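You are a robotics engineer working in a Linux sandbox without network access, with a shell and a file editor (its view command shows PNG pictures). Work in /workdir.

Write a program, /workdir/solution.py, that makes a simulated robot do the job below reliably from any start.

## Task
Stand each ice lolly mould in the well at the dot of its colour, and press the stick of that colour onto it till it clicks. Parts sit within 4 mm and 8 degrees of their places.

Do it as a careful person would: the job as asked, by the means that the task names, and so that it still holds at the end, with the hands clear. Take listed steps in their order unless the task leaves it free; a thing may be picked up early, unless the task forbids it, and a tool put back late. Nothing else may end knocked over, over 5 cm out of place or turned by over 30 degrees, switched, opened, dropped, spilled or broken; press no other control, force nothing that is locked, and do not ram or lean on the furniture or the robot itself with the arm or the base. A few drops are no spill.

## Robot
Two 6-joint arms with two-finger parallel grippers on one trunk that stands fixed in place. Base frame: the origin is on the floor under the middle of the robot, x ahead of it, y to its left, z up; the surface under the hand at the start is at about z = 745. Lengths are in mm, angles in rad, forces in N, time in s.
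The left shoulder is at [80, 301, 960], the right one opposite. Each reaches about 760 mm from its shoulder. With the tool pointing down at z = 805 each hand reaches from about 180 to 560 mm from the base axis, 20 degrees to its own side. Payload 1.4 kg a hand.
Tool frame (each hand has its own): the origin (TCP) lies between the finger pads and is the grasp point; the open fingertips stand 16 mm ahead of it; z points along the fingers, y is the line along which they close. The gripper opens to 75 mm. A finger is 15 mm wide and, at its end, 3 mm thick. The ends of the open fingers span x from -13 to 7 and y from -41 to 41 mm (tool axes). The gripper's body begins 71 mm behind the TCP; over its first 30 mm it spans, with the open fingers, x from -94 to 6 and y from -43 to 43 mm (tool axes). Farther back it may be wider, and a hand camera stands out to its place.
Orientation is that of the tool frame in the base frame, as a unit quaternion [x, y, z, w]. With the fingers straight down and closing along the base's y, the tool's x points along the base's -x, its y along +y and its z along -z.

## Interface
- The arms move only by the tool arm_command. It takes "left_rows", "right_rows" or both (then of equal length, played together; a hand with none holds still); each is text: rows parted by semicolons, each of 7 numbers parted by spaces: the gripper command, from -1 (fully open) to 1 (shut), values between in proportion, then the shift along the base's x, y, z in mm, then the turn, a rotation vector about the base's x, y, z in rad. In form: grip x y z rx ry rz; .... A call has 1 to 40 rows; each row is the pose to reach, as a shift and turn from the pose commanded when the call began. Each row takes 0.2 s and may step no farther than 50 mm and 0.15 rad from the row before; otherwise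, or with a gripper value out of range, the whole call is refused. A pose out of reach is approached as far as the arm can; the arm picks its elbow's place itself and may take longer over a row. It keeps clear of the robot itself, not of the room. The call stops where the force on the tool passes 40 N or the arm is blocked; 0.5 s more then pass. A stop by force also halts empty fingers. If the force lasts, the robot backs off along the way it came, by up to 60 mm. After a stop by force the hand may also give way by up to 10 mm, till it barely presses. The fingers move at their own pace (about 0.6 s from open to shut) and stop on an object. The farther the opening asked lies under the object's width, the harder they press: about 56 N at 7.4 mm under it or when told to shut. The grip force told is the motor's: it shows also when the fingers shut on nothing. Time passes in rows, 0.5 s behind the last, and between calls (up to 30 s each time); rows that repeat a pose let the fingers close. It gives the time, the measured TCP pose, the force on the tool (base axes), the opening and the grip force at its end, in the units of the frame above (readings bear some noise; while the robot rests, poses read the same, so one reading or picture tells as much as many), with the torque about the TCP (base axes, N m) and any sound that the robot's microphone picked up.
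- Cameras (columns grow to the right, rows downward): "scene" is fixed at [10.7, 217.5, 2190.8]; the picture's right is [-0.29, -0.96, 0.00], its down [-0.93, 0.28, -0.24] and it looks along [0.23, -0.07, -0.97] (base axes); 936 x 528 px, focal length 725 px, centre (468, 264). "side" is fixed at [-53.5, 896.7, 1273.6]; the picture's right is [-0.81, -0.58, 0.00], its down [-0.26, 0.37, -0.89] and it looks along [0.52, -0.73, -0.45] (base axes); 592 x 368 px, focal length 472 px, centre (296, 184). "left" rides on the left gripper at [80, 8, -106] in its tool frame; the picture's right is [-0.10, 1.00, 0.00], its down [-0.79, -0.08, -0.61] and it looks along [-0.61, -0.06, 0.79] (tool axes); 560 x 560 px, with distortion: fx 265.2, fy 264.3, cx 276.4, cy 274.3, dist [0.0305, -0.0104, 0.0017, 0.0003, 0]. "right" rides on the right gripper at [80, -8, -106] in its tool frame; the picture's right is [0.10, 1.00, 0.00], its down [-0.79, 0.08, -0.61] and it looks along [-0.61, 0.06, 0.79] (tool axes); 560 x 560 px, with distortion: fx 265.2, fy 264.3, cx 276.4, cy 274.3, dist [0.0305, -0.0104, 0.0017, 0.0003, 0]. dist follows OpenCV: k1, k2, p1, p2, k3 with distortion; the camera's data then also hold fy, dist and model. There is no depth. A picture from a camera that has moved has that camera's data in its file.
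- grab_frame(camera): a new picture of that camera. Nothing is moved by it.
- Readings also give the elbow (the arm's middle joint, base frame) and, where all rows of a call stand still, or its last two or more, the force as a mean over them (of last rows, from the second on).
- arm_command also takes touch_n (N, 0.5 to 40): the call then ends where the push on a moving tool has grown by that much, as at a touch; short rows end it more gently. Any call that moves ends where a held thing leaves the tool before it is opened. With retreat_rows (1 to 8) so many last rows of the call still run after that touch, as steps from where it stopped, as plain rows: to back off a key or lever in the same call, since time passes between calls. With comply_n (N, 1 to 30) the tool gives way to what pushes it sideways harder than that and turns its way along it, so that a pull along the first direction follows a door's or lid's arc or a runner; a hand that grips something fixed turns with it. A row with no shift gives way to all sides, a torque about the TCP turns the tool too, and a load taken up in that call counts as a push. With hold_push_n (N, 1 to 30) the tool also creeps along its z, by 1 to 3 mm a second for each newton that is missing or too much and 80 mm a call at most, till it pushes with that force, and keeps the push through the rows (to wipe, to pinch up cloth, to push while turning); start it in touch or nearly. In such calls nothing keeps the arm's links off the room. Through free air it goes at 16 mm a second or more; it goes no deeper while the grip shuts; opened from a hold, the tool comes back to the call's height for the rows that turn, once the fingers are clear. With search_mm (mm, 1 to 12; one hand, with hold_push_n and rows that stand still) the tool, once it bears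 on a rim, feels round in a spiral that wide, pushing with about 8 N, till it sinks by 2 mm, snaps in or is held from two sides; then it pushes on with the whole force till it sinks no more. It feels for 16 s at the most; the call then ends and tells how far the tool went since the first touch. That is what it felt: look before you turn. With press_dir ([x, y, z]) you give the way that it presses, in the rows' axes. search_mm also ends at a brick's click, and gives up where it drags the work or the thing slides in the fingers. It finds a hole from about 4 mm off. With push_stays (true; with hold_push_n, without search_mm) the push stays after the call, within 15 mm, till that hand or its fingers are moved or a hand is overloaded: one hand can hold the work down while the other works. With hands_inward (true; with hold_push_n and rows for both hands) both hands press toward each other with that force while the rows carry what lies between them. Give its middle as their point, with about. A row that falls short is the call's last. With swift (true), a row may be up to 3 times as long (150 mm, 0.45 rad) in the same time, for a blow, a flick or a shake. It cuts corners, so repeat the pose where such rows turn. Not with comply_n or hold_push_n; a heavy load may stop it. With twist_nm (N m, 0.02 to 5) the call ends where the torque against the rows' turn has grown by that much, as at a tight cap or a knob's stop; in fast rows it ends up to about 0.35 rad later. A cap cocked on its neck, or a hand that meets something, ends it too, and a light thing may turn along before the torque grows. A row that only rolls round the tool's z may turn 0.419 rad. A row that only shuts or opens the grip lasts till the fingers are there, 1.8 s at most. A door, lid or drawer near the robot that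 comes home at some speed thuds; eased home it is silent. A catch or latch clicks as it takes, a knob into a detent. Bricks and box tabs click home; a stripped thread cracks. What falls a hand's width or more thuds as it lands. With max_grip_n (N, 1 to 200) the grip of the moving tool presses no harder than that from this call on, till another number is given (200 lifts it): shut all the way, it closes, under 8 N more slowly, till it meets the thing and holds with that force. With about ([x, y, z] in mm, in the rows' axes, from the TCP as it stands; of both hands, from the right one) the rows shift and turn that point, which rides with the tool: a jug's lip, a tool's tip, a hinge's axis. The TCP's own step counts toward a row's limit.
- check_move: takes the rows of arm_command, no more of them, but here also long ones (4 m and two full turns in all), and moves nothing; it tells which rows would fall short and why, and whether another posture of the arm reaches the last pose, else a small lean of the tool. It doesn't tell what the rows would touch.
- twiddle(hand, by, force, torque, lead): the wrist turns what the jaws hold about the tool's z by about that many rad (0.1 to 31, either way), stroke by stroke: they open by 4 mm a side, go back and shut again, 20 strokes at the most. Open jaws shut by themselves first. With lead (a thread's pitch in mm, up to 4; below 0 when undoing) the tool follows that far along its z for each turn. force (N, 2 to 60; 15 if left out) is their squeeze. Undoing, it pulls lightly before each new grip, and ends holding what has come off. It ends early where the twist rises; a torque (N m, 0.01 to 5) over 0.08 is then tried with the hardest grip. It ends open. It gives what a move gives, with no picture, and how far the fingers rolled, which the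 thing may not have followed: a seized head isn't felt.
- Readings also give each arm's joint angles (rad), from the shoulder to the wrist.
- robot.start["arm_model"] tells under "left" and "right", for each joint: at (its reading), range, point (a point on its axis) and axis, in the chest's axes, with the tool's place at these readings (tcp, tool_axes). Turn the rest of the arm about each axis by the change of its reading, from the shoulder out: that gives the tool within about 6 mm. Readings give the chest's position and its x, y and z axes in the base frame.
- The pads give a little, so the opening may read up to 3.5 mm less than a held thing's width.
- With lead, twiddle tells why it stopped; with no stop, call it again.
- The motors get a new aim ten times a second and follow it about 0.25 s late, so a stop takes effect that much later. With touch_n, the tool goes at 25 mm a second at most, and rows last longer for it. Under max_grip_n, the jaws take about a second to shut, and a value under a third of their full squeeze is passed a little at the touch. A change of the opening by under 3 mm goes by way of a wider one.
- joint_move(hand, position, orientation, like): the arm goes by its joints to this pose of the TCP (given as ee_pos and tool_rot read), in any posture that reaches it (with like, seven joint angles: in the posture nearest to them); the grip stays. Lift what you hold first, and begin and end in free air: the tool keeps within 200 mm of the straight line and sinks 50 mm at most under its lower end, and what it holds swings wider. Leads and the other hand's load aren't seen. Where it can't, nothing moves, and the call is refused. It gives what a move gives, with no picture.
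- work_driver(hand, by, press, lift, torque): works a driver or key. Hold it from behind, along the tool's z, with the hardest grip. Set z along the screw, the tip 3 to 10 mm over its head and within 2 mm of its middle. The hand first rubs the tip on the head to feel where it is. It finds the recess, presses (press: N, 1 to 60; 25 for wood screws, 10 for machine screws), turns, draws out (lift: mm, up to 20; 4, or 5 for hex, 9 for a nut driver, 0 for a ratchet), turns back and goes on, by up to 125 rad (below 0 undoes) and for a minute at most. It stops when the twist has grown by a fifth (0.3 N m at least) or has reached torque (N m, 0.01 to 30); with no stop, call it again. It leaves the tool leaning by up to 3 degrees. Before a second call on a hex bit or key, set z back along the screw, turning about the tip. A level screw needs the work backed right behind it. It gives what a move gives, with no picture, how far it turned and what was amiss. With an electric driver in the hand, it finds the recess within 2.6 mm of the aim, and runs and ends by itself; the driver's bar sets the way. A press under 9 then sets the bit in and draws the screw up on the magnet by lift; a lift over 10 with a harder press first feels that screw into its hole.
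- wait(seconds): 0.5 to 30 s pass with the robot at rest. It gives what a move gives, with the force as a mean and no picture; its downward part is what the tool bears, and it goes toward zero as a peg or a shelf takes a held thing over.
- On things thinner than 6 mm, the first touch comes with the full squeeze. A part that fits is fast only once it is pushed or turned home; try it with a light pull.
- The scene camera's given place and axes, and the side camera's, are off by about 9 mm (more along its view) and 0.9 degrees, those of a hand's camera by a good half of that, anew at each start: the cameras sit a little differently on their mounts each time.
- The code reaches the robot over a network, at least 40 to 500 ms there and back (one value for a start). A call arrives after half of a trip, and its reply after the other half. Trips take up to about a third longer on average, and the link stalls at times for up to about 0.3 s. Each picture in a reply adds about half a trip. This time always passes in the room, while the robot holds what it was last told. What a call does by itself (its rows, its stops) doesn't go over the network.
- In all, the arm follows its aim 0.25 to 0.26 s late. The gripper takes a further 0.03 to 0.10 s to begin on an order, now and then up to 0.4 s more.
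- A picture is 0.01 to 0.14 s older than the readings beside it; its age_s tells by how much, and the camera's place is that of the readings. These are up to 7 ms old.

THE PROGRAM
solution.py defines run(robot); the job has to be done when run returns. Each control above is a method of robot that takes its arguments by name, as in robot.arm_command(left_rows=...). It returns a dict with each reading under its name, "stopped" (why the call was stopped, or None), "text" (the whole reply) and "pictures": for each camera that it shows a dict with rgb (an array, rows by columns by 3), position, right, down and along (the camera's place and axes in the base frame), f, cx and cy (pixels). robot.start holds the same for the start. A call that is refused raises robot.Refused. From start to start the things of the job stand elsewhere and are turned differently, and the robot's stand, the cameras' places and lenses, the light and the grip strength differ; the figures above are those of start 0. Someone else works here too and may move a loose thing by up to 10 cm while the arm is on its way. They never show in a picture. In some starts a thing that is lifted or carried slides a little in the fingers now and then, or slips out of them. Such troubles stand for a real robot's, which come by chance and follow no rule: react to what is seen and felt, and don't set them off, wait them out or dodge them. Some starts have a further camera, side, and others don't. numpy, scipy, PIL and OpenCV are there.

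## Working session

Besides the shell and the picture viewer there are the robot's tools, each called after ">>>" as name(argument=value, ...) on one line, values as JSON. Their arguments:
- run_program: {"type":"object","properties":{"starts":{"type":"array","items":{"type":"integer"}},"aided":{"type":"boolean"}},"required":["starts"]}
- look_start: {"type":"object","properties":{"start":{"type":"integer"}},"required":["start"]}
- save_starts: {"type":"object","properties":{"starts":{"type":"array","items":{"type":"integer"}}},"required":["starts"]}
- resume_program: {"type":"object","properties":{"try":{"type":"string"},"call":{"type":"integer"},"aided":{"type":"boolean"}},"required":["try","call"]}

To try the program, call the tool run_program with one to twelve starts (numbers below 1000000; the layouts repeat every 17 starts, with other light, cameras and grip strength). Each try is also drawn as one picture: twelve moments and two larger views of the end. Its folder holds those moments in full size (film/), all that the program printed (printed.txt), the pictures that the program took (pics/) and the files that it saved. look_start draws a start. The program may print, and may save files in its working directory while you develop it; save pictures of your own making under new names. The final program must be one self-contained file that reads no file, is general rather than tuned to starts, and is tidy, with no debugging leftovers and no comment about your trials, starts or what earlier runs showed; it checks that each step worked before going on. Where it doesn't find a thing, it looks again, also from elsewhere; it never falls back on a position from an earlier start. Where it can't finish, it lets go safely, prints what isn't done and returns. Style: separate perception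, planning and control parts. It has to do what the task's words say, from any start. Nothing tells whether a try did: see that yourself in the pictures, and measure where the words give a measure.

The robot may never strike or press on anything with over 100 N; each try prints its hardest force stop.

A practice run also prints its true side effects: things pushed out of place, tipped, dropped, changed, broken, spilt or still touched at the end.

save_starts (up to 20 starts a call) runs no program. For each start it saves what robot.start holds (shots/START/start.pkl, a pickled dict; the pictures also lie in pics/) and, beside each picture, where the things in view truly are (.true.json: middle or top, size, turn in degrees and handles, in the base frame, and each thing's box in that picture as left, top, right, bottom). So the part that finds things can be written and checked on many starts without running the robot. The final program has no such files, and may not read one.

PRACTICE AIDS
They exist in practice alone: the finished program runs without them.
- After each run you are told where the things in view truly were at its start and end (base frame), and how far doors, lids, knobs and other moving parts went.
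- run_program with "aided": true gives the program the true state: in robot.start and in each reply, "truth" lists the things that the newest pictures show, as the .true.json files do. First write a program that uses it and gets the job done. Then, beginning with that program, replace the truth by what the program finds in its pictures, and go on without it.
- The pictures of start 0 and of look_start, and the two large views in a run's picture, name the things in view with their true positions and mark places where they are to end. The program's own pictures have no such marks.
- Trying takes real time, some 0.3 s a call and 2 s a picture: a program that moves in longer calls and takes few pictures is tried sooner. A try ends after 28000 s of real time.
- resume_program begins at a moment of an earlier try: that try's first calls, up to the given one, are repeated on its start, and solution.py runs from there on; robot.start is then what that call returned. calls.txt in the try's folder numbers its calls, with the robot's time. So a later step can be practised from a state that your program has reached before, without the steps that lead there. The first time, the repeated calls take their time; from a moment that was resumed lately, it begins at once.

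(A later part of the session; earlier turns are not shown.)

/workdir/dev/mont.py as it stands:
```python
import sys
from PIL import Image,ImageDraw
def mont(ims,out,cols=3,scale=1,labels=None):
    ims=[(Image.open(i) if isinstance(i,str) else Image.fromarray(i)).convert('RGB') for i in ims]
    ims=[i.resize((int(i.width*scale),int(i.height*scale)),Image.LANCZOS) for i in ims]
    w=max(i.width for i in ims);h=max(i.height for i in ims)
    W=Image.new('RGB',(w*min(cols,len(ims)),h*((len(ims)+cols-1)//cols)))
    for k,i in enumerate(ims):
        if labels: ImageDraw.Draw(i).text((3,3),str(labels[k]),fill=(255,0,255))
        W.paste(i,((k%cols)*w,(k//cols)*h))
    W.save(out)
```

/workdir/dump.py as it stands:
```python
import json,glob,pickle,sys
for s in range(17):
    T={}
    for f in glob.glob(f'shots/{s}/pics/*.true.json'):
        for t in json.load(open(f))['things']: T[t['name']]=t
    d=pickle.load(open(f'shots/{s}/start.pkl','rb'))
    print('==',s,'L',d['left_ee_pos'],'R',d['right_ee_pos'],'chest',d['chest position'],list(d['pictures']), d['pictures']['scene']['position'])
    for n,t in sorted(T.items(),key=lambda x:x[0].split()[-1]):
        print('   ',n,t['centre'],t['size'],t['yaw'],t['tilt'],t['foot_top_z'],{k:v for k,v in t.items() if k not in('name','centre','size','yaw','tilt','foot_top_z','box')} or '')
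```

View /workdir/v/a.png

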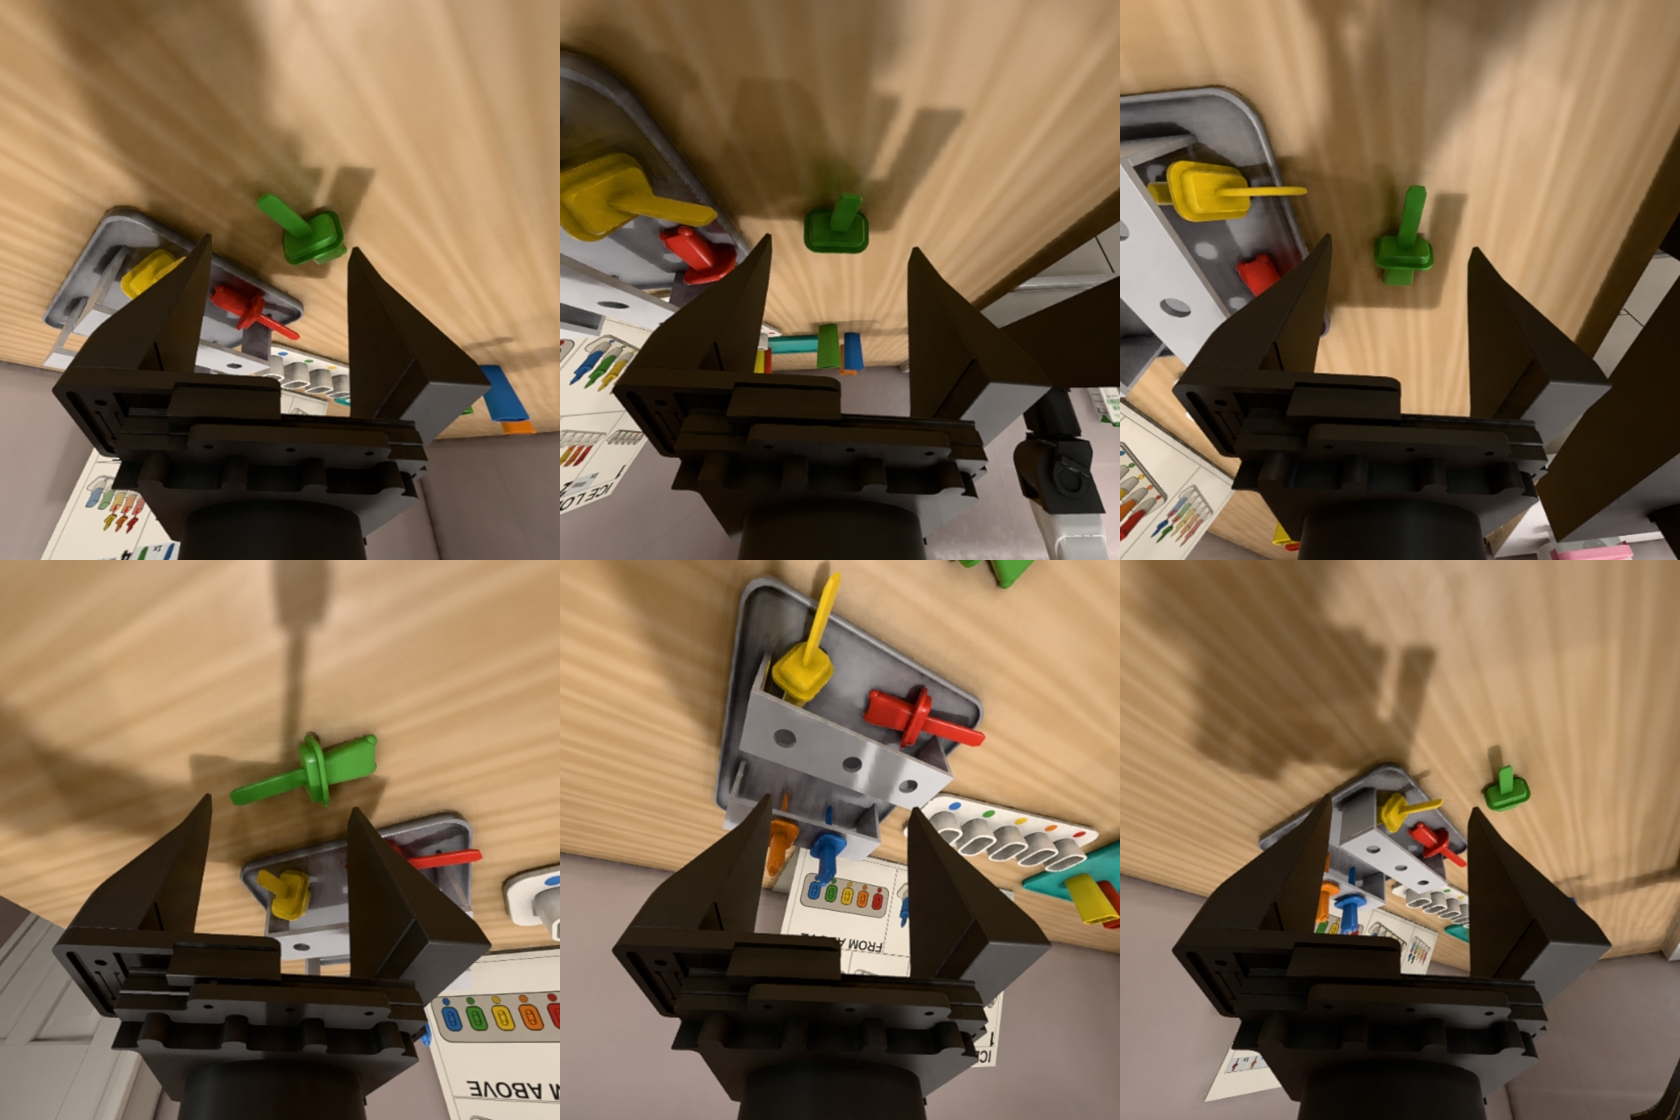

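View /workdir/v/b.png

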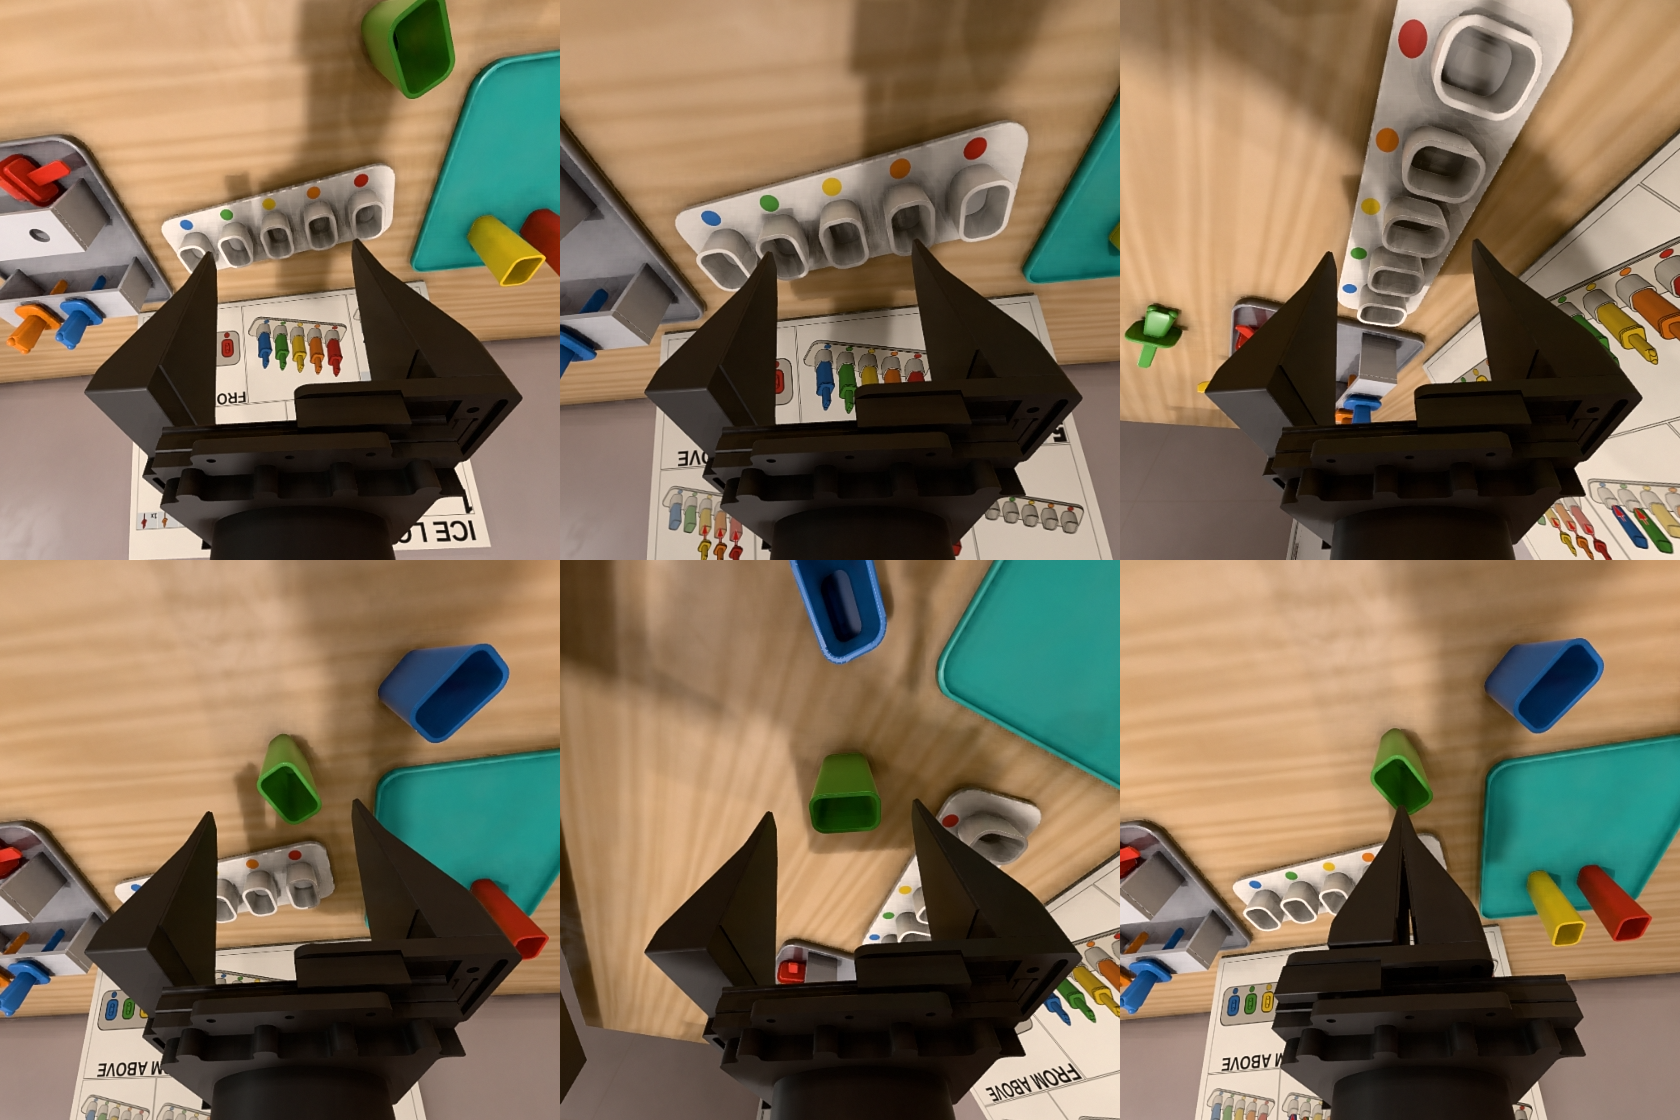

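```bash
cd /workdir; python3 -c "
import sys;sys.path.insert(0,'dev')
from mont import *;import pickle,cv2,numpy as np
L=pickle.load(open('runs/004_start0/log.pkl','rb'))
g=lambda i:list(L[i]['reply']['pictures'].values())[0]['rgb']
def c(i,x,y,w=170): return cv2.resize(g(i)[y:y+w,x:x+w],(510,510),interpolation=cv2.INTER_CUBIC)
mont([c(5,220,130),c(3,0,120),c(4,30,110),c(8,170,10),c(8,280,80),c(13,290,0)],'v/a.png')
for h in('left','right'):
  for s in range(0,34,3):
    im=cv2.imread(f'shots/{s}/pics/000_{h}.png')
    m=(im.max(2)<70).astype(np.uint8)
    n,l=cv2.connectedComponents(m);m=l==l[540,290]
    o=[]
    for a,b in((190,230),(340,375)):
        ys,xs=np.nonzero(m[200:300,a:b]);k=ys.argmin();o.append((int(xs[k]+a),int(ys[k]+200)))
    print(h,s,o,end=' | ')
  print()
"
```

```text
left 0 [(207, 252), (356, 238)] | left 3 [(200, 255), (345, 241)] | left 6 [(207, 258), (346, 247)] | left 9 [(194, 251), (340, 242)] | left 12 [(198, 255), (352, 241)] | left 15 [(208, 258), (352, 245)] | left 18 [(206, 257), (353, 243)] | left 21 [(194, 247), (344, 235)] | left 24 [(203, 250), (348, 237)] | left 27 [(211, 253), (350, 242)] | left 30 [(193, 244), (344, 232)] | left 33 [(212, 258), (354, 246)] | 
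right 0 [(225, 231), (356, 247)] | right 3 [(199, 239), (340, 251)] | right 6 [(195, 238), (340, 257)] | right 9 [(201, 231), (351, 244)] | right 12 [(199, 250), (346, 261)] | right 15 [(203, 237), (347, 251)] | right 18 [(196, 230), (361, 245)] | right 21 [(207, 232), (355, 246)] | right 24 [(225, 213), (355, 248)] | right 27 [(192, 233), (348, 246)] | right 30 [(191, 234), (348, 249)] | right 33 [(218, 220), (348, 250)] | 
```

View /workdir/v/a.png

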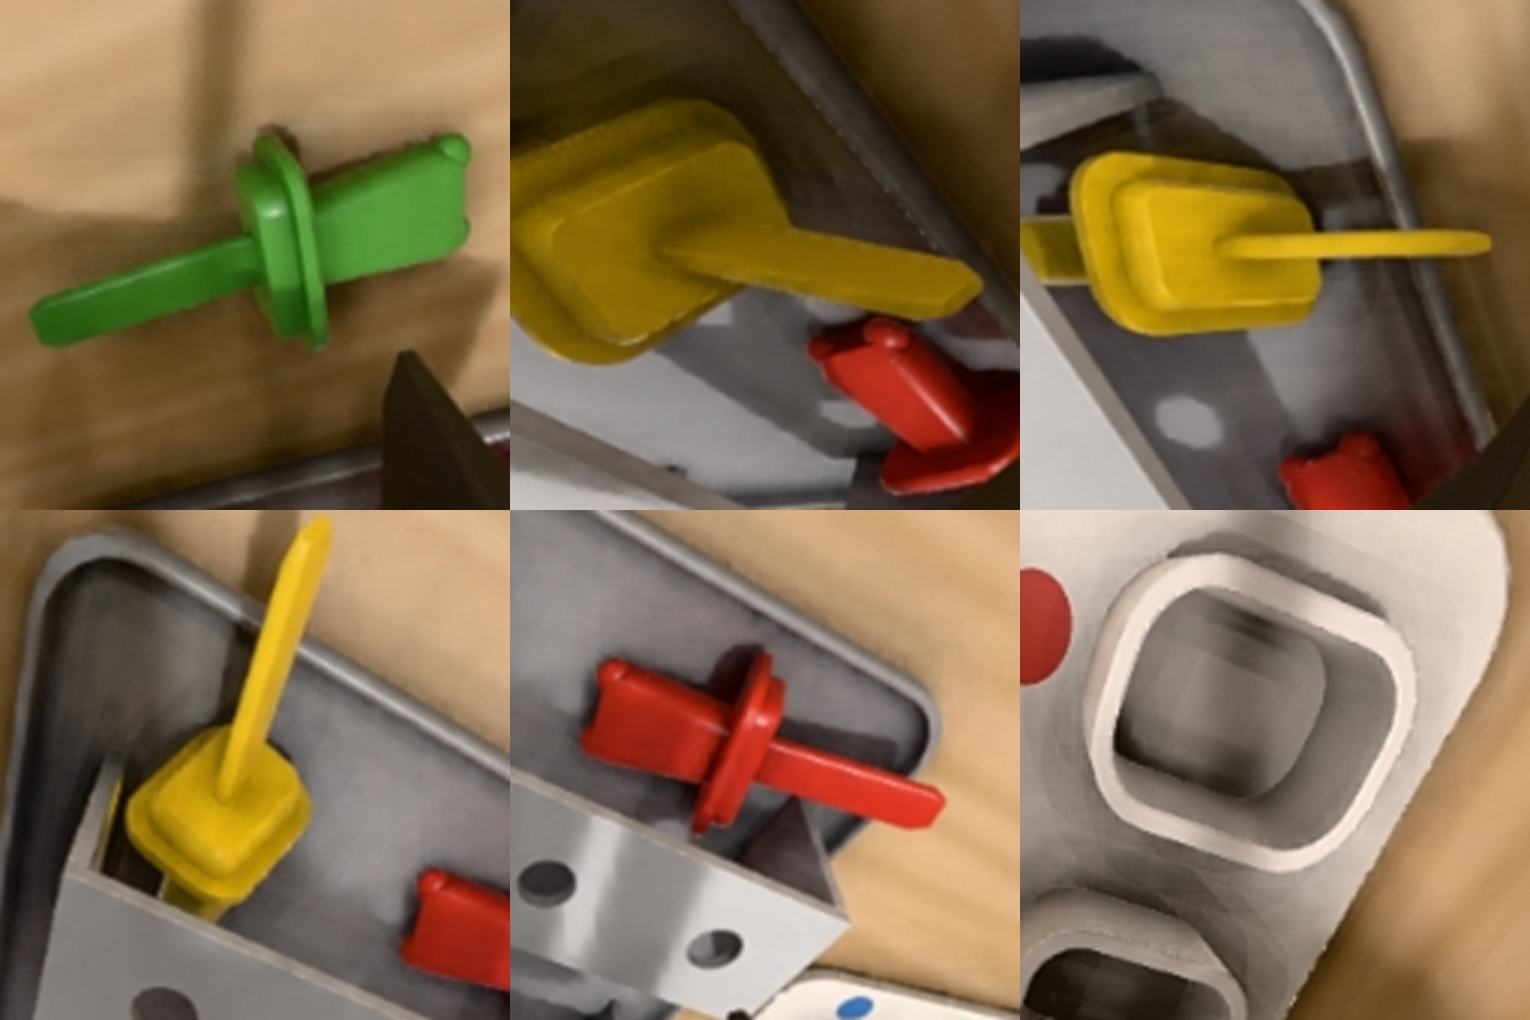

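```bash
cd /workdir; cat > dev/kin.py <<'E'
import numpy as np
from scipy.spatial.transform import Rotation
SIDE={'left':1.0,'right':-1.0}
DOWN=np.diag([-1.,1,-1])
LOW=np.array([-2.58,-1.535,0.035-np.pi/2,-1.535-np.pi/2,-1.535,-2.059])
HIGH=np.array([2.58,2.059,3.054-np.pi/2,1.535-np.pi/2,1.535,2.059])
def rot(v): return Rotation.from_rotvec(v).as_matrix()
def rotvec(R): return Rotation.from_matrix(R).as_rotvec()
def axis_rot(k,a):
    a=np.asarray(a,float);R=np.zeros(a.shape+(3,3));i,j=(k+1)%3,(k+2)%3
    R[...,k,k]=1;R[...,i,i]=R[...,j,j]=np.cos(a);R[...,j,i]=np.sin(a);R[...,i,j]=-np.sin(a)
    return R
def pose(R=np.eye(3),p=(0,0,0)):
    R=np.asarray(R);p=np.asarray(p,float)
    T=np.zeros(np.broadcast_shapes(R.shape[:-2],p.shape[:-1])+(4,4));T[...,:3,:3]=R;T[...,:3,3]=p;T[...,3,3]=1
    return T
def inv(T):
    R=np.swapaxes(T[...,:3,:3],-1,-2)
    return pose(R,-(R@T[...,:3,3:])[...,0])
def joints(hand,q):
    s=SIDE[hand]
    return np.array([-s*q[0],q[1],q[3]-np.pi/2,q[4]-np.pi/2,s*(q[5]-np.pi/2),s*q[6]])
def raw_joints(hand,a):
    s=SIDE[hand]
    return [-s*a[0],a[1],0.,a[2]+np.pi/2,a[3]+np.pi/2,s*a[4]+np.pi/2,s*a[5]]
AXES=(2,1,1,1,0,2)
def frames(hand,a):
    offs=[(60,300*SIDE[hand],960),(20,0,0),(0,0,264),(245,0,60),(0,0,-74),(0,0,-35.3)]
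    T=np.eye(4);out=[]
    for j in range(6):
        T=T@pose(axis_rot(AXES[j],a[...,j]),offs[j]);out.append(T)
    out.append(T@pose(DOWN,(-44,0,-131)))
    return out
def fk(hand,a): return frames(hand,np.asarray(a,float))[-1]
def ik(hand,T):
    R=T[...,:3,:3];w=T[...,:3,3]+R@np.array([-44,0,-166.3])-np.array([60,300*SIDE[hand],960])
    a1=np.arctan2(w[...,1],w[...,0]);M=axis_rot(2,-a1)@R@DOWN
    a5=-np.arcsin(np.clip(M[...,1,2],-1,1));phi=np.arctan2(M[...,0,2],M[...,2,2]);a6=np.arctan2(M[...,1,0],M[...,1,1])
    x=np.hypot(w[...,0],w[...,1])-20+74*np.sin(phi);z=w[...,2]+74*np.cos(phi)
    l1,l2,d=264.,np.hypot(245,60),np.hypot(x,z)
    c=(d*d-l1*l1-l2*l2)/(2*l1*l2);bend=np.arccos(np.clip(c,-1,1))
    a2=np.arctan2(x,z)-np.arctan2(l2*np.sin(bend),l1+l2*np.cos(bend));a3=bend-np.arctan2(245,60)
    a=np.stack([a1,a2,a3,phi-a2-a3,a5,a6],-1)
    margin=np.minimum(np.minimum(a-LOW,HIGH-a).min(-1),(l1+l2-d)/100)
    return a,margin
def tool(yaw=0,tilt=0,side=0,p=(0,0,0)):
    r=np.radians
    return pose(axis_rot(2,r(yaw))@axis_rot(1,-r(tilt))@axis_rot(0,r(side))@DOWN,p)
E
cat > dev/bot1.py <<'E'
import sys,time,pickle
sys.path.insert(0,'/workdir/dev')
from kin import *
np.set_printoptions(precision=2,suppress=True,linewidth=150)
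class Bot:
    def __init__(s,robot):
        s.r=robot;s.last=robot.start;s.grip={'left':-1,'right':-1};s.log=[];s.moves=[]
        s.cmd={h:s.pose(h) for h in SIDE}
    def pose(s,h): return pose(Rotation.from_quat(s.last[h+'_tool_rot']).as_matrix(),s.last[h+'_ee_pos'])
    def q(s,h): return joints(h,s.last[h+'_joint angles'])
    def jm(s,h,T):
        s.last=s.r.joint_move(hand=h,position=T[:3,3].tolist(),orientation=Rotation.from_matrix(T[:3,:3]).as_quat().tolist(),like=raw_joints(h,ik(h,T)[0]))
        s.cmd[h]=T;s.rec(h)
    def rec(s,h): s.moves.append(dict(h=h,cmd=s.cmd[h].copy(),last={k:v for k,v in s.last.items() if k not in('pictures','truth')}))
    def rows(s,h,Ts,**k):
        C=s.cmd[h]
        rows=[[s.grip[h],*(T[:3,3]-C[:3,3]),*rotvec(T[:3,:3]@C[:3,:3].T)] for T in Ts]
        s.last=s.r.arm_command(**{h+'_rows':';'.join(' '.join('%.5f'%v for v in r) for r in rows)},**k)
        s.cmd[h]=Ts[-1];s.rec(h)
        if s.last['stopped']: print('STOP',s.last['stopped'])
    def go(s,h,T,hold=1,n=1,**k):
        a0=ik(h,s.cmd[h])[0];a1,m=ik(h,T)
        if m<0: print('unreachable',m,a1);return False
        while True:
            Ts=fk(h,a0+(a1-a0)*np.linspace(0,1,n+1)[:,None])
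            if max(np.linalg.norm(np.diff(Ts[:,:3,3],axis=0),axis=1).max()/48,np.linalg.norm(rotvec(Ts[1:,:3,:3]@Ts[:-1,:3,:3].transpose(0,2,1)),axis=1).max()/.14)<=1:break
            n+=1
        Ts=list(Ts[1:])+[Ts[-1]]*hold
        for i in range(0,len(Ts),18): s.rows(h,Ts[i:i+18],**k)
        return True
    def snap(s,c,tag=''):
        r=s.r.grab_frame(camera=c)
        s.log.append(dict(tag=tag,cam=c,pic=r['pictures'][c],truth=r.get('truth'),move=len(s.moves),last={k:v for k,v in s.last.items() if k!='pictures'}))
        return r
    def save(s): pickle.dump((s.log,s.moves),open('log.pkl','wb'))
E
python3 - <<'E'
import sys;sys.path.insert(0,'/workdir/dev')
from bot1 import *
L=pickle.load(open('runs/004_start0/log.pkl','rb'))
for l in L[::4]:
  for h in SIDE:
    a=joints(h,l['last'][h+'_joint angles']);T=fk(h,a);print(T[:3,3]-l['last'][h+'_ee_pos'],np.degrees(rotvec(T[:3,:3]@Rotation.from_quat(l['last'][h+'_tool_rot']).as_matrix().T)),np.abs(ik(h,T)[0]-a).max(),l['last']['chest position'])
for h,T in [('left',tool(-90,0,0,(330,60,930))),('left',tool(0,0,0,(330,80,930))),('right',tool(90,40,0,(330,-90,900))),('right',tool(90,50,0,(330,-90,900))),('left',tool(-90,60,0,(330,60,930))),('left',tool(30,0,0,(330,80,930))),('left',tool(0,0,-70,(330,60,930)))]: print(ik(h,T))
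E
cat > solution.py <<'E'
import sys
sys.path.insert(0,'/workdir/dev')
from bot1 import *
def run(robot):
    b=Bot(robot);t0=time.time();print('wall',t0)
    tr={t['name']:t for t in robot.start['truth']} if isinstance(robot.start['truth'],list) else None
    print(str(robot.start['truth'])[:300])
    rng=np.random.default_rng(1)
    b.jm('left',tool(0,0,0,(300,350,930)));b.jm('right',tool(0,0,0,(300,-250,930)))
    for g in(-1,-.33,.33,1,-1):
        b.grip={'left':g,'right':g}
        for h in SIDE: b.rows(h,[b.cmd[h]]*2);b.snap(h,'gap')
    c={'left':np.array([515,210,770]),'right':np.array([510,10,770])}
    for h in SIDE:
        n=0
        while n<22:
            T=tool(rng.uniform(-110,110),rng.uniform(-20,35),rng.uniform(-35,35))
            cam=T@pose(np.eye(3),(80,0,-106));ax=T[:3,:3]@np.array([-.35,0,.94])
            T[:3,3]=c[h]+rng.uniform(-40,40,3)*[1,1,0]-ax*rng.uniform(230,340)-cam[:3,3]
            if ik(h,T)[1]<.1 or T[2,3]<900 or T[0,3]>540:continue
            n+=1;b.go(h,T);b.snap(h,'cal')
        b.go(h,tool(0,0,0,(300,350*SIDE[h],930)))
    b.save();print('wall',time.time())
E
```

```text
[-0.04  0.14  0.15] [0.03 0.02 0.  ] 6.106226635438361e-16 [-0.2, 0.1, 960.0]
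[0.02 0.32 0.26] [-0.04 -0.02  0.  ] 4.440892098500626e-16 [-0.2, 0.1, 960.0]
[-0.04  0.04  0.15] [ 0.03  0.02 -0.11] 6.106226635438361e-16 [-0.2, 0.1, 960.0]
[-0.21  0.35  0.15] [ 0.13 -0.05  0.08] 5.551115123125783e-16 [-0.2, 0.1, 960.0]
[-0.04  0.14  0.15] [ 0.03  0.02 -0.11] 6.106226635438361e-16 [-0.2, 0.1, 960.0]
[-0.07  0.3  -0.02] [ 0.12 -0.01 -0.08] 6.661338147750939e-16 [-0.2, 0.1, 960.0]
[ 0.39 -0.12  0.32] [-0.01 -0.05  0.01] 6.661338147750939e-16 [-0.2, 0.1, 960.0]
[-0.48 -0.07 -0.04] [0.04 0.08 0.  ] 6.661338147750939e-16 [-0.2, 0.1, 960.0]
[0.71 0.17 0.35] [-0.07 -0.09 -0.05] 2.220446049250313e-16 [-0.2, 0.1, 960.0]
[-0.53  0.23 -0.22] [0.04 0.08 0.  ] 2.220446049250313e-16 [-0.2, 0.1, 960.0]
(array([-0.81,  0.48, -0.14, -0.34, -0.  , -0.76]), np.float64(0.30140507187007404))
(array([-0.61,  0.44, -0.09, -0.35, -0.  ,  0.61]), np.float64(0.3172247775087804))
(array([ 0.47,  0.09,  0.55, -1.  ,  0.61,  0.99]), np.float64(0.9243737403474577))
(array([ 0.39,  0.06,  0.65, -1.14,  0.79,  1.  ]), np.float64(0.7474745182996716))
(array([-0.41,  0.02,  0.68, -1.31, -0.92, -0.85]), np.float64(0.618342920352308))
(array([-0.57,  0.37,  0.01, -0.38, -0.  ,  1.09]), np.float64(0.34530303917140126))
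(array([-0.26,  0.28,  0.68, -1.58, -1.14,  0.66]), np.float64(0.39659356701099746))
```

>>> run_program(starts=[0,14,17], aided=true)

```text
start 0: the program ran to its end; ended at 185 s after 116 calls; force stops 0; side effects: none; picture: runs/005_start0/film.png
truly, at the start (base frame, mm): white lolly stand middle [525.0, 227.0, 763.0], turned -82.0 degrees; red lolly mould middle [561.0, 514.0, 785.0], turned -86.0 degrees; orange lolly mould middle [354.0, 552.0, 781.0], turned -132.0 degrees; yellow lolly mould middle [561.0, 456.0, 785.0], turned -88.0 degrees; green lolly mould middle [379.0, 318.0, 781.0], turned -61.0 degrees; blue lolly mould middle [337.0, 403.0, 781.0], turned 46.0 degrees; red lolly stick middle [436.0, 26.0, 766.0], turned -74.0 degrees; orange lolly stick middle [568.0, -48.0, 802.0], turned -90.0 degrees; yellow lolly stick middle [429.0, -72.0, 773.0], turned 84.0 degrees; green lolly stick middle [336.0, -22.0, 762.0], turned 79.0 degrees; blue lolly stick middle [568.0, 2.0, 802.0], turned -90.0 degrees; teal tray middle [511.0, 485.0, 751.0], turned -90.0 degrees
truly, at the end (base frame, mm): white lolly stand middle [525.0, 227.0, 763.0], turned -82.0 degrees; red lolly mould middle [561.0, 514.0, 785.0], turned -86.0 degrees; orange lolly mould middle [354.0, 552.0, 781.0], turned -132.0 degrees; yellow lolly mould middle [561.0, 456.0, 785.0], turned -88.0 degrees; green lolly mould middle [379.0, 318.0, 781.0], turned -61.0 degrees; blue lolly mould middle [337.0, 403.0, 781.0], turned 46.0 degrees; red lolly stick middle [436.0, 26.0, 766.0], turned -74.0 degrees; orange lolly stick middle [568.0, -48.0, 802.0], turned -90.0 degrees; yellow lolly stick middle [429.0, -72.0, 773.0], turned 84.0 degrees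; green lolly stick middle [336.0, -22.0, 762.0], turned 79.0 degrees; blue lolly stick middle [568.0, 2.0, 802.0], turned -90.0 degrees; teal tray middle [511.0, 485.0, 751.0], turned -90.0 degrees; grey tray middle [518.0, -22.0, 775.0], turned -90.0 degrees
wall 1797950193.8005059
[{'name': 'white lolly stand', 'centre': [525.0, 227.0, 763.0], 'size': [248.0, 84.0, 36.0], 'yaw': -82.0, 'tilt': 0, 'foot_top_z': [745.0, 781.0]}, {'name': 'red lolly mould', 'centre': [561.0, 514.0, 785.0], 'size': [27.0, 41.0, 72.0], 'yaw': -86.0, 'tilt': 0, 'foot_top_z': [749.0, 821.0]}, {'name
wall 1797950377.6518307

start 14: the program ran to its end; ended at 149 s after 116 calls; force stops 0; side effects: none; picture: runs/005_start14/film.png
truly, at the start (base frame, mm): white lolly stand middle [531.0, 239.0, 763.0], turned -75.0 degrees; red lolly mould middle [547.0, 523.0, 785.0], turned 131.0 degrees; orange lolly mould middle [470.0, 508.0, 785.0], turned -135.0 degrees; yellow lolly mould middle [596.0, 444.0, 785.0], turned 4.0 degrees; green lolly mould middle [396.0, 339.0, 781.0], turned 156.0 degrees; blue lolly mould middle [457.0, 420.0, 785.0], turned 117.0 degrees; red lolly stick middle [461.0, -25.0, 802.0], turned -90.0 degrees; orange lolly stick middle [527.0, -87.0, 766.0], turned 26.0 degrees; yellow lolly stick middle [407.0, -282.0, 762.0], turned 61.0 degrees; green lolly stick middle [391.0, 35.0, 762.0], turned 4.0 degrees; blue lolly stick middle [632.0, -48.0, 762.0], turned 165.0 degrees; teal tray middle [511.0, 485.0, 751.0], turned -90.0 degrees
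truly, at the end (base frame, mm): white lolly stand middle [531.0, 239.0, 763.0], turned -75.0 degrees; red lolly mould middle [547.0, 523.0, 785.0], turned 131.0 degrees; orange lolly mould middle [470.0, 508.0, 785.0], turned -135.0 degrees; yellow lolly mould middle [596.0, 444.0, 785.0], turned 4.0 degrees; green lolly mould middle [396.0, 339.0, 781.0], turned 156.0 degrees; blue lolly mould middle [457.0, 420.0, 785.0], turned 117.0 degrees; red lolly stick middle [461.0, -25.0, 802.0], turned -90.0 degrees; orange lolly stick middle [527.0, -87.0, 766.0], turned 26.0 degrees; yellow lolly stick middle [407.0, -282.0, 762.0], turned 61.0 degrees; green lolly stick middle [391.0, 35.0, 762.0], turned 4.0 degrees; blue lolly stick middle [632.0, -48.0, 762.0], turned 165.0 degrees; teal tray middle [511.0, 485.0, 751.0], turned -90.0 degrees; grey tray middle [511.0, -25.0, 775.0], turned -90.0 degrees
wall 1797950194.9726832
[{'name': 'white lolly stand', 'centre': [531.0, 239.0, 763.0], 'size': [248.0, 84.0, 36.0], 'yaw': -75.0, 'tilt': 0, 'foot_top_z': [745.0, 781.0]}, {'name': 'red lolly mould', 'centre': [547.0, 523.0, 785.0], 'size': [27.0, 41.0, 72.0], 'yaw': 131.0, 'tilt': 0, 'foot_top_z': [749.0, 821.0]}, {'name
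wall 1797950362.325018

start 17: the program ran to its end; ended at 181 s after 116 calls; force stops 0; side effects: none; picture: runs/005_start17/film.png
truly, at the start (base frame, mm): white lolly stand middle [525.0, 227.0, 763.0], turned -82.0 degrees; red lolly mould middle [561.0, 514.0, 785.0], turned -86.0 degrees; orange lolly mould middle [354.0, 552.0, 781.0], turned -132.0 degrees; yellow lolly mould middle [561.0, 456.0, 785.0], turned -88.0 degrees; green lolly mould middle [379.0, 318.0, 781.0], turned -61.0 degrees; blue lolly mould middle [337.0, 403.0, 781.0], turned 46.0 degrees; red lolly stick middle [436.0, 26.0, 766.0], turned -74.0 degrees; orange lolly stick middle [568.0, -48.0, 802.0], turned -90.0 degrees; yellow lolly stick middle [429.0, -72.0, 773.0], turned 84.0 degrees; green lolly stick middle [336.0, -22.0, 762.0], turned 79.0 degrees; blue lolly stick middle [568.0, 2.0, 802.0], turned -90.0 degrees; teal tray middle [511.0, 485.0, 751.0], turned -90.0 degrees
truly, at the end (base frame, mm): white lolly stand middle [525.0, 227.0, 763.0], turned -82.0 degrees; red lolly mould middle [561.0, 514.0, 785.0], turned -86.0 degrees; orange lolly mould middle [354.0, 552.0, 781.0], turned -132.0 degrees; yellow lolly mould middle [561.0, 456.0, 785.0], turned -88.0 degrees; green lolly mould middle [379.0, 318.0, 781.0], turned -61.0 degrees; blue lolly mould middle [337.0, 403.0, 781.0], turned 46.0 degrees; red lolly stick middle [436.0, 26.0, 766.0], turned -74.0 degrees; orange lolly stick middle [568.0, -48.0, 802.0], turned -90.0 degrees; yellow lolly stick middle [429.0, -72.0, 773.0], turned 84.0 degrees; green lolly stick middle [336.0, -22.0, 762.0], turned 79.0 degrees; blue lolly stick middle [568.0, 2.0, 802.0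], turned -90.0 degrees; teal tray middle [511.0, 485.0, 751.0], turned -90.0 degrees; grey tray middle [518.0, -22.0, 775.0], turned -90.0 degrees
wall 1797950193.6844926
[{'name': 'white lolly stand', 'centre': [525.0, 227.0, 763.0], 'size': [248.0, 84.0, 36.0], 'yaw': -82.0, 'tilt': 0, 'foot_top_z': [745.0, 781.0]}, {'name': 'red lolly mould', 'centre': [561.0, 514.0, 785.0], 'size': [27.0, 41.0, 72.0], 'yaw': -86.0, 'tilt': 0, 'foot_top_z': [749.0, 821.0]}, {'name
wall 1797950381.7522771
```

```bash
cd /workdir
python3 - <<'E'
import sys;sys.path.insert(0,'/workdir/dev')
from bot1 import *
for s in (0,14):
  L,M=pickle.load(open(f'runs/005_start{s}/log.pkl','rb'))
  for h in SIDE:
    prev=None;D=[];E=[]
    for m in M:
        if m['h']!=h:continue
        c=ik(h,m['cmd'])[0];q=joints(h,m['last'][h+'_joint angles'])
        if prev is not None and np.abs(c-prev).max()>.01: D.append(c-prev);E.append(q-c)
        prev=c
    D=np.array(D);E=np.array(E)*1000
    for j in range(6):
        p=D[:,j]>.04;n=D[:,j]<-.04
        print(s,h,j,'pos %.1f+-%.1f  neg %.1f+-%.1f'%(E[p,j].mean(),E[p,j].std(),E[n,j].mean(),E[n,j].std()))
L,M=pickle.load(open(f'runs/005_start14/log.pkl','rb'))
from mont import *
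import cv2
g=lambda i:(255*(L[i]['pic']['rgb'][220:560]/255.)**.5).astype(np.uint8)
print([(L[i]['cam'],L[i]['last'][L[i]['cam']+'_finger_gap']) for i in range(10)])
mont([g(i) for i in(0,6,1,7)],'v/a.png',2,1.7)
E
```

```text
0 left 0 pos -4.0+-1.2  neg 4.3+-1.5
0 left 1 pos -11.7+-3.0  neg 12.4+-1.8
0 left 2 pos -8.0+-3.1  neg 11.4+-4.1
0 left 3 pos -7.5+-4.3  neg 7.5+-4.6
0 left 4 pos -7.5+-2.7  neg 9.4+-3.0
0 left 5 pos -8.0+-2.1  neg 8.6+-2.8
0 right 0 pos -3.3+-1.2  neg 3.9+-1.5
0 right 1 pos -14.6+-4.3  neg 14.4+-3.1
0 right 2 pos -9.1+-1.9  neg 13.9+-7.7
0 right 3 pos -7.4+-5.8  neg 8.2+-2.8
0 right 4 pos -8.2+-2.6  neg 7.1+-3.3
0 right 5 pos -7.0+-1.9  neg 5.2+-2.3
14 left 0 pos -3.2+-3.1  neg 3.8+-2.8
14 left 1 pos -10.5+-4.2  neg 13.4+-4.6
14 left 2 pos -10.3+-6.0  neg 10.8+-7.5
14 left 3 pos -6.7+-5.7  neg 9.3+-4.1
14 left 4 pos -7.8+-3.0  neg 7.4+-2.7
14 left 5 pos -7.6+-4.3  neg 6.8+-3.0
14 right 0 pos -0.8+-3.8  neg 4.1+-2.2
14 right 1 pos -12.4+-6.6  neg 12.6+-3.0
14 right 2 pos -11.4+-6.1  neg 9.2+-11.6
14 right 3 pos -5.2+-6.3  neg 6.5+-5.3
14 right 4 pos -9.6+-2.5  neg 7.3+-2.9
14 right 5 pos -8.6+-2.4  neg 6.2+-4.3
[('left', 74.7), ('right', 74.9), ('left', 49.9), ('right', 50.3), ('left', 25.0), ('right', 25.0), ('left', 0.0), ('right', 0.0), ('left', 75.1), ('right', 75.0)]
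```

View /workdir/v/a.png

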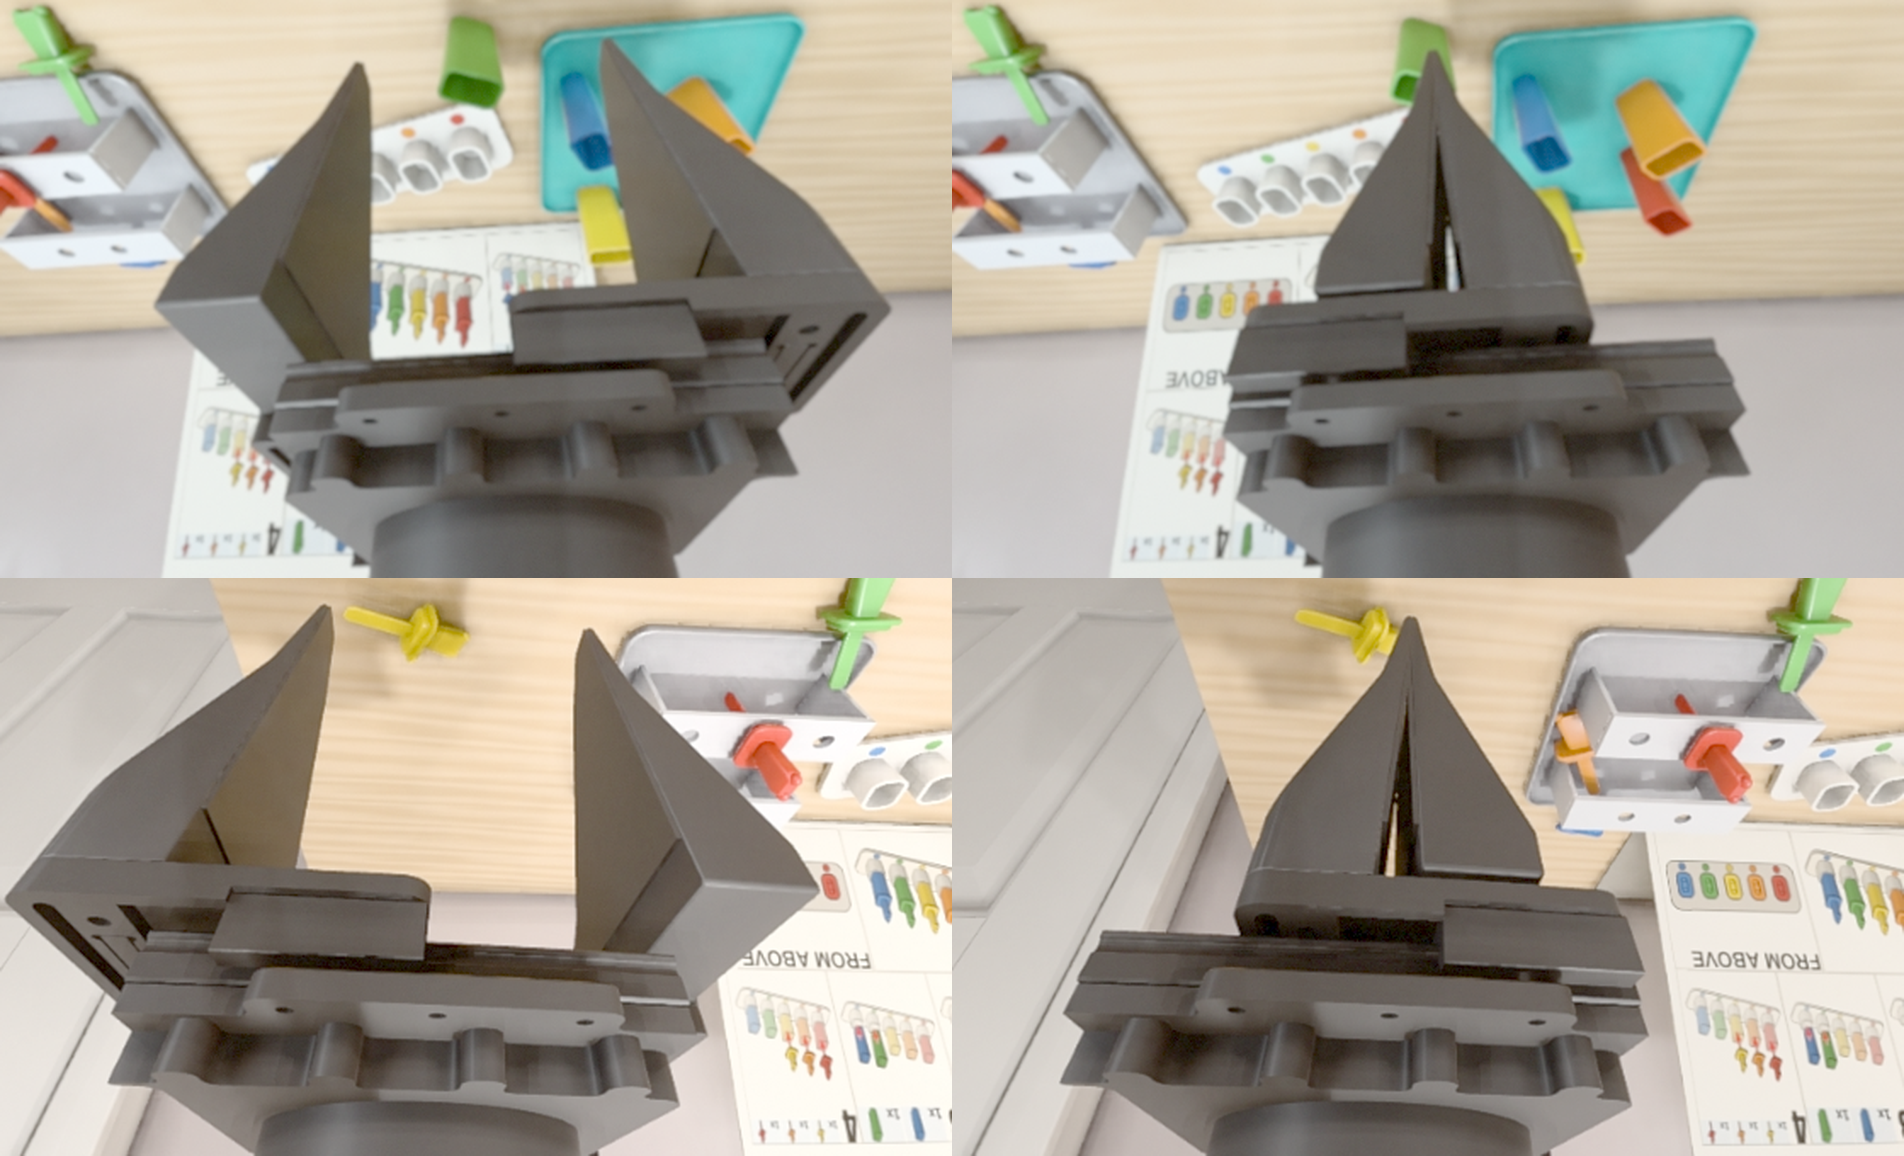

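```bash
cd /workdir; cat > solution.py <<'E'
import sys
sys.path.insert(0,'/workdir/dev')
from bot1 import *
def run(robot):
    b=Bot(robot)
    b.jm('left',tool(0,0,0,(300,350,960)));b.jm('right',tool(0,0,0,(300,-250,930)))
    b.go('right',tool(0,0,0,(300,-60,850)))
    b.go('left',tool(-90,70,0,(330,110,960)));b.snap('left');b.snap('side')
    b.go('right',tool(-70,0,0,(300,-60,850)));b.snap('left');b.snap('side')
    b.go('right',tool(90,0,0,(300,-60,850)));b.snap('left');b.snap('side')
    b.go('right',tool(45,0,0,(300,-60,850)));b.snap('left');b.snap('side')
    b.go('right',tool(90,60,0,(330,-60,880)));b.snap('left');b.snap('right');b.snap('side')
    b.go('left',tool(-90,45,0,(330,60,880)));b.go('right',tool(90,45,0,(330,-60,880)))
    b.grip={'left':0,'right':0}
    b.go('right',tool(90,45,0,(330,-30,880)))
    for y in(40,20,10,0):
        T=tool(-90,45,0,(330,y,880))
        C=b.cmd['left'];print(robot.check_move(left_rows='0 0 %f 0 0 0 0'%(y-C[1,3]))['text'][:300])
        b.go('left',T);print(y,b.last['left_ee_pos'],b.last['right_ee_pos'],b.last['stopped'],set(b.last)-set(robot.start))
    b.snap('left');b.snap('right');b.snap('side');b.snap('scene')
    b.go('left',tool(-90,45,0,(330,100,900)));b.go('right',tool(0,0,0,(330,-300,900)))
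    b.go('left',tool(0,10,0,(400,150,850)))
    for j in range(6):
        a=ik('left',b.cmd['left'])[0];o=[]
        for d in(30,34,38,42,30,20,10,0,-4,-8,0):
            c=a.copy();c[j]+=d/1000;b.rows('left',[fk('left',c)]);o.append((d,round(1000*(b.q('left')[j]-a[j]))))
        print(j,o)
    b.save()
E
python3 - <<'E'
import numpy as np,cv2
K=np.array([[265.2,0,276.4],[0,264.3,274.3],[0,0,1]]);D=np.array([.0305,-.0104,.0017,.0003,0])
R=np.array([[-.0995,.995,0],[-.79,-.079,-.61],[-.607,-.061,.792]]).T;u,s,v=np.linalg.svd(R);R=u@v;c=np.array([80,8,-106.])
def ray(p): return R@np.r_[cv2.undistortPoints(np.array([[[p[0]/1.7,p[1]/1.7+220]]]),K,D)[0,0],1]
for n,a,b,s in[('tipL',(359,62),(478,50),-1),('tipR',(608,38),(484,50),1),('outL',(155,303),(364,296),-1),('inL',(262,296),(473,287),-1),('kneeR',(800,195),(586,207),1),('baseR',(860,268),(628,283),1),('neckL',(328,117),(462,106),-1),('neckR',(655,92),(507,100),1),('padL',(280,262),(476,232),-1)]:
    A=np.c_[ray(a),-ray(b)];t=np.linalg.lstsq(A,[0,s*37.4,0],rcond=None)[0];print(n,(c+ray(b)*t[1]).round(1),(A@t-[0,s*37.4,0]).round(1))
E
```

```text
tipL [ 5.9  3.1 12. ] [-0.5  0.  -0.3]
tipR [ 6.   4.9 11.5] [ 0.4 -0.   0.2]
outL [  6.9 -17.6 -65.5] [0.5 0.  0.8]
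inL [  6.1   1.1 -64.6] [0.3 0.  0.5]
kneeR [ 10.4  22.6 -52.7] [ 0. -0.  0.]
baseR [  4.6  27.5 -64.4] [ 0.4 -0.   0.7]
neckL [  2.5  -1.9 -10.7] [-0.1  0.  -0.1]
neckR [  6.4  10.3 -14.4] [-0.7 -0.  -0.5]
padL [  8.4   2.  -55.2] [-1.8  0.3 -2.5]
```

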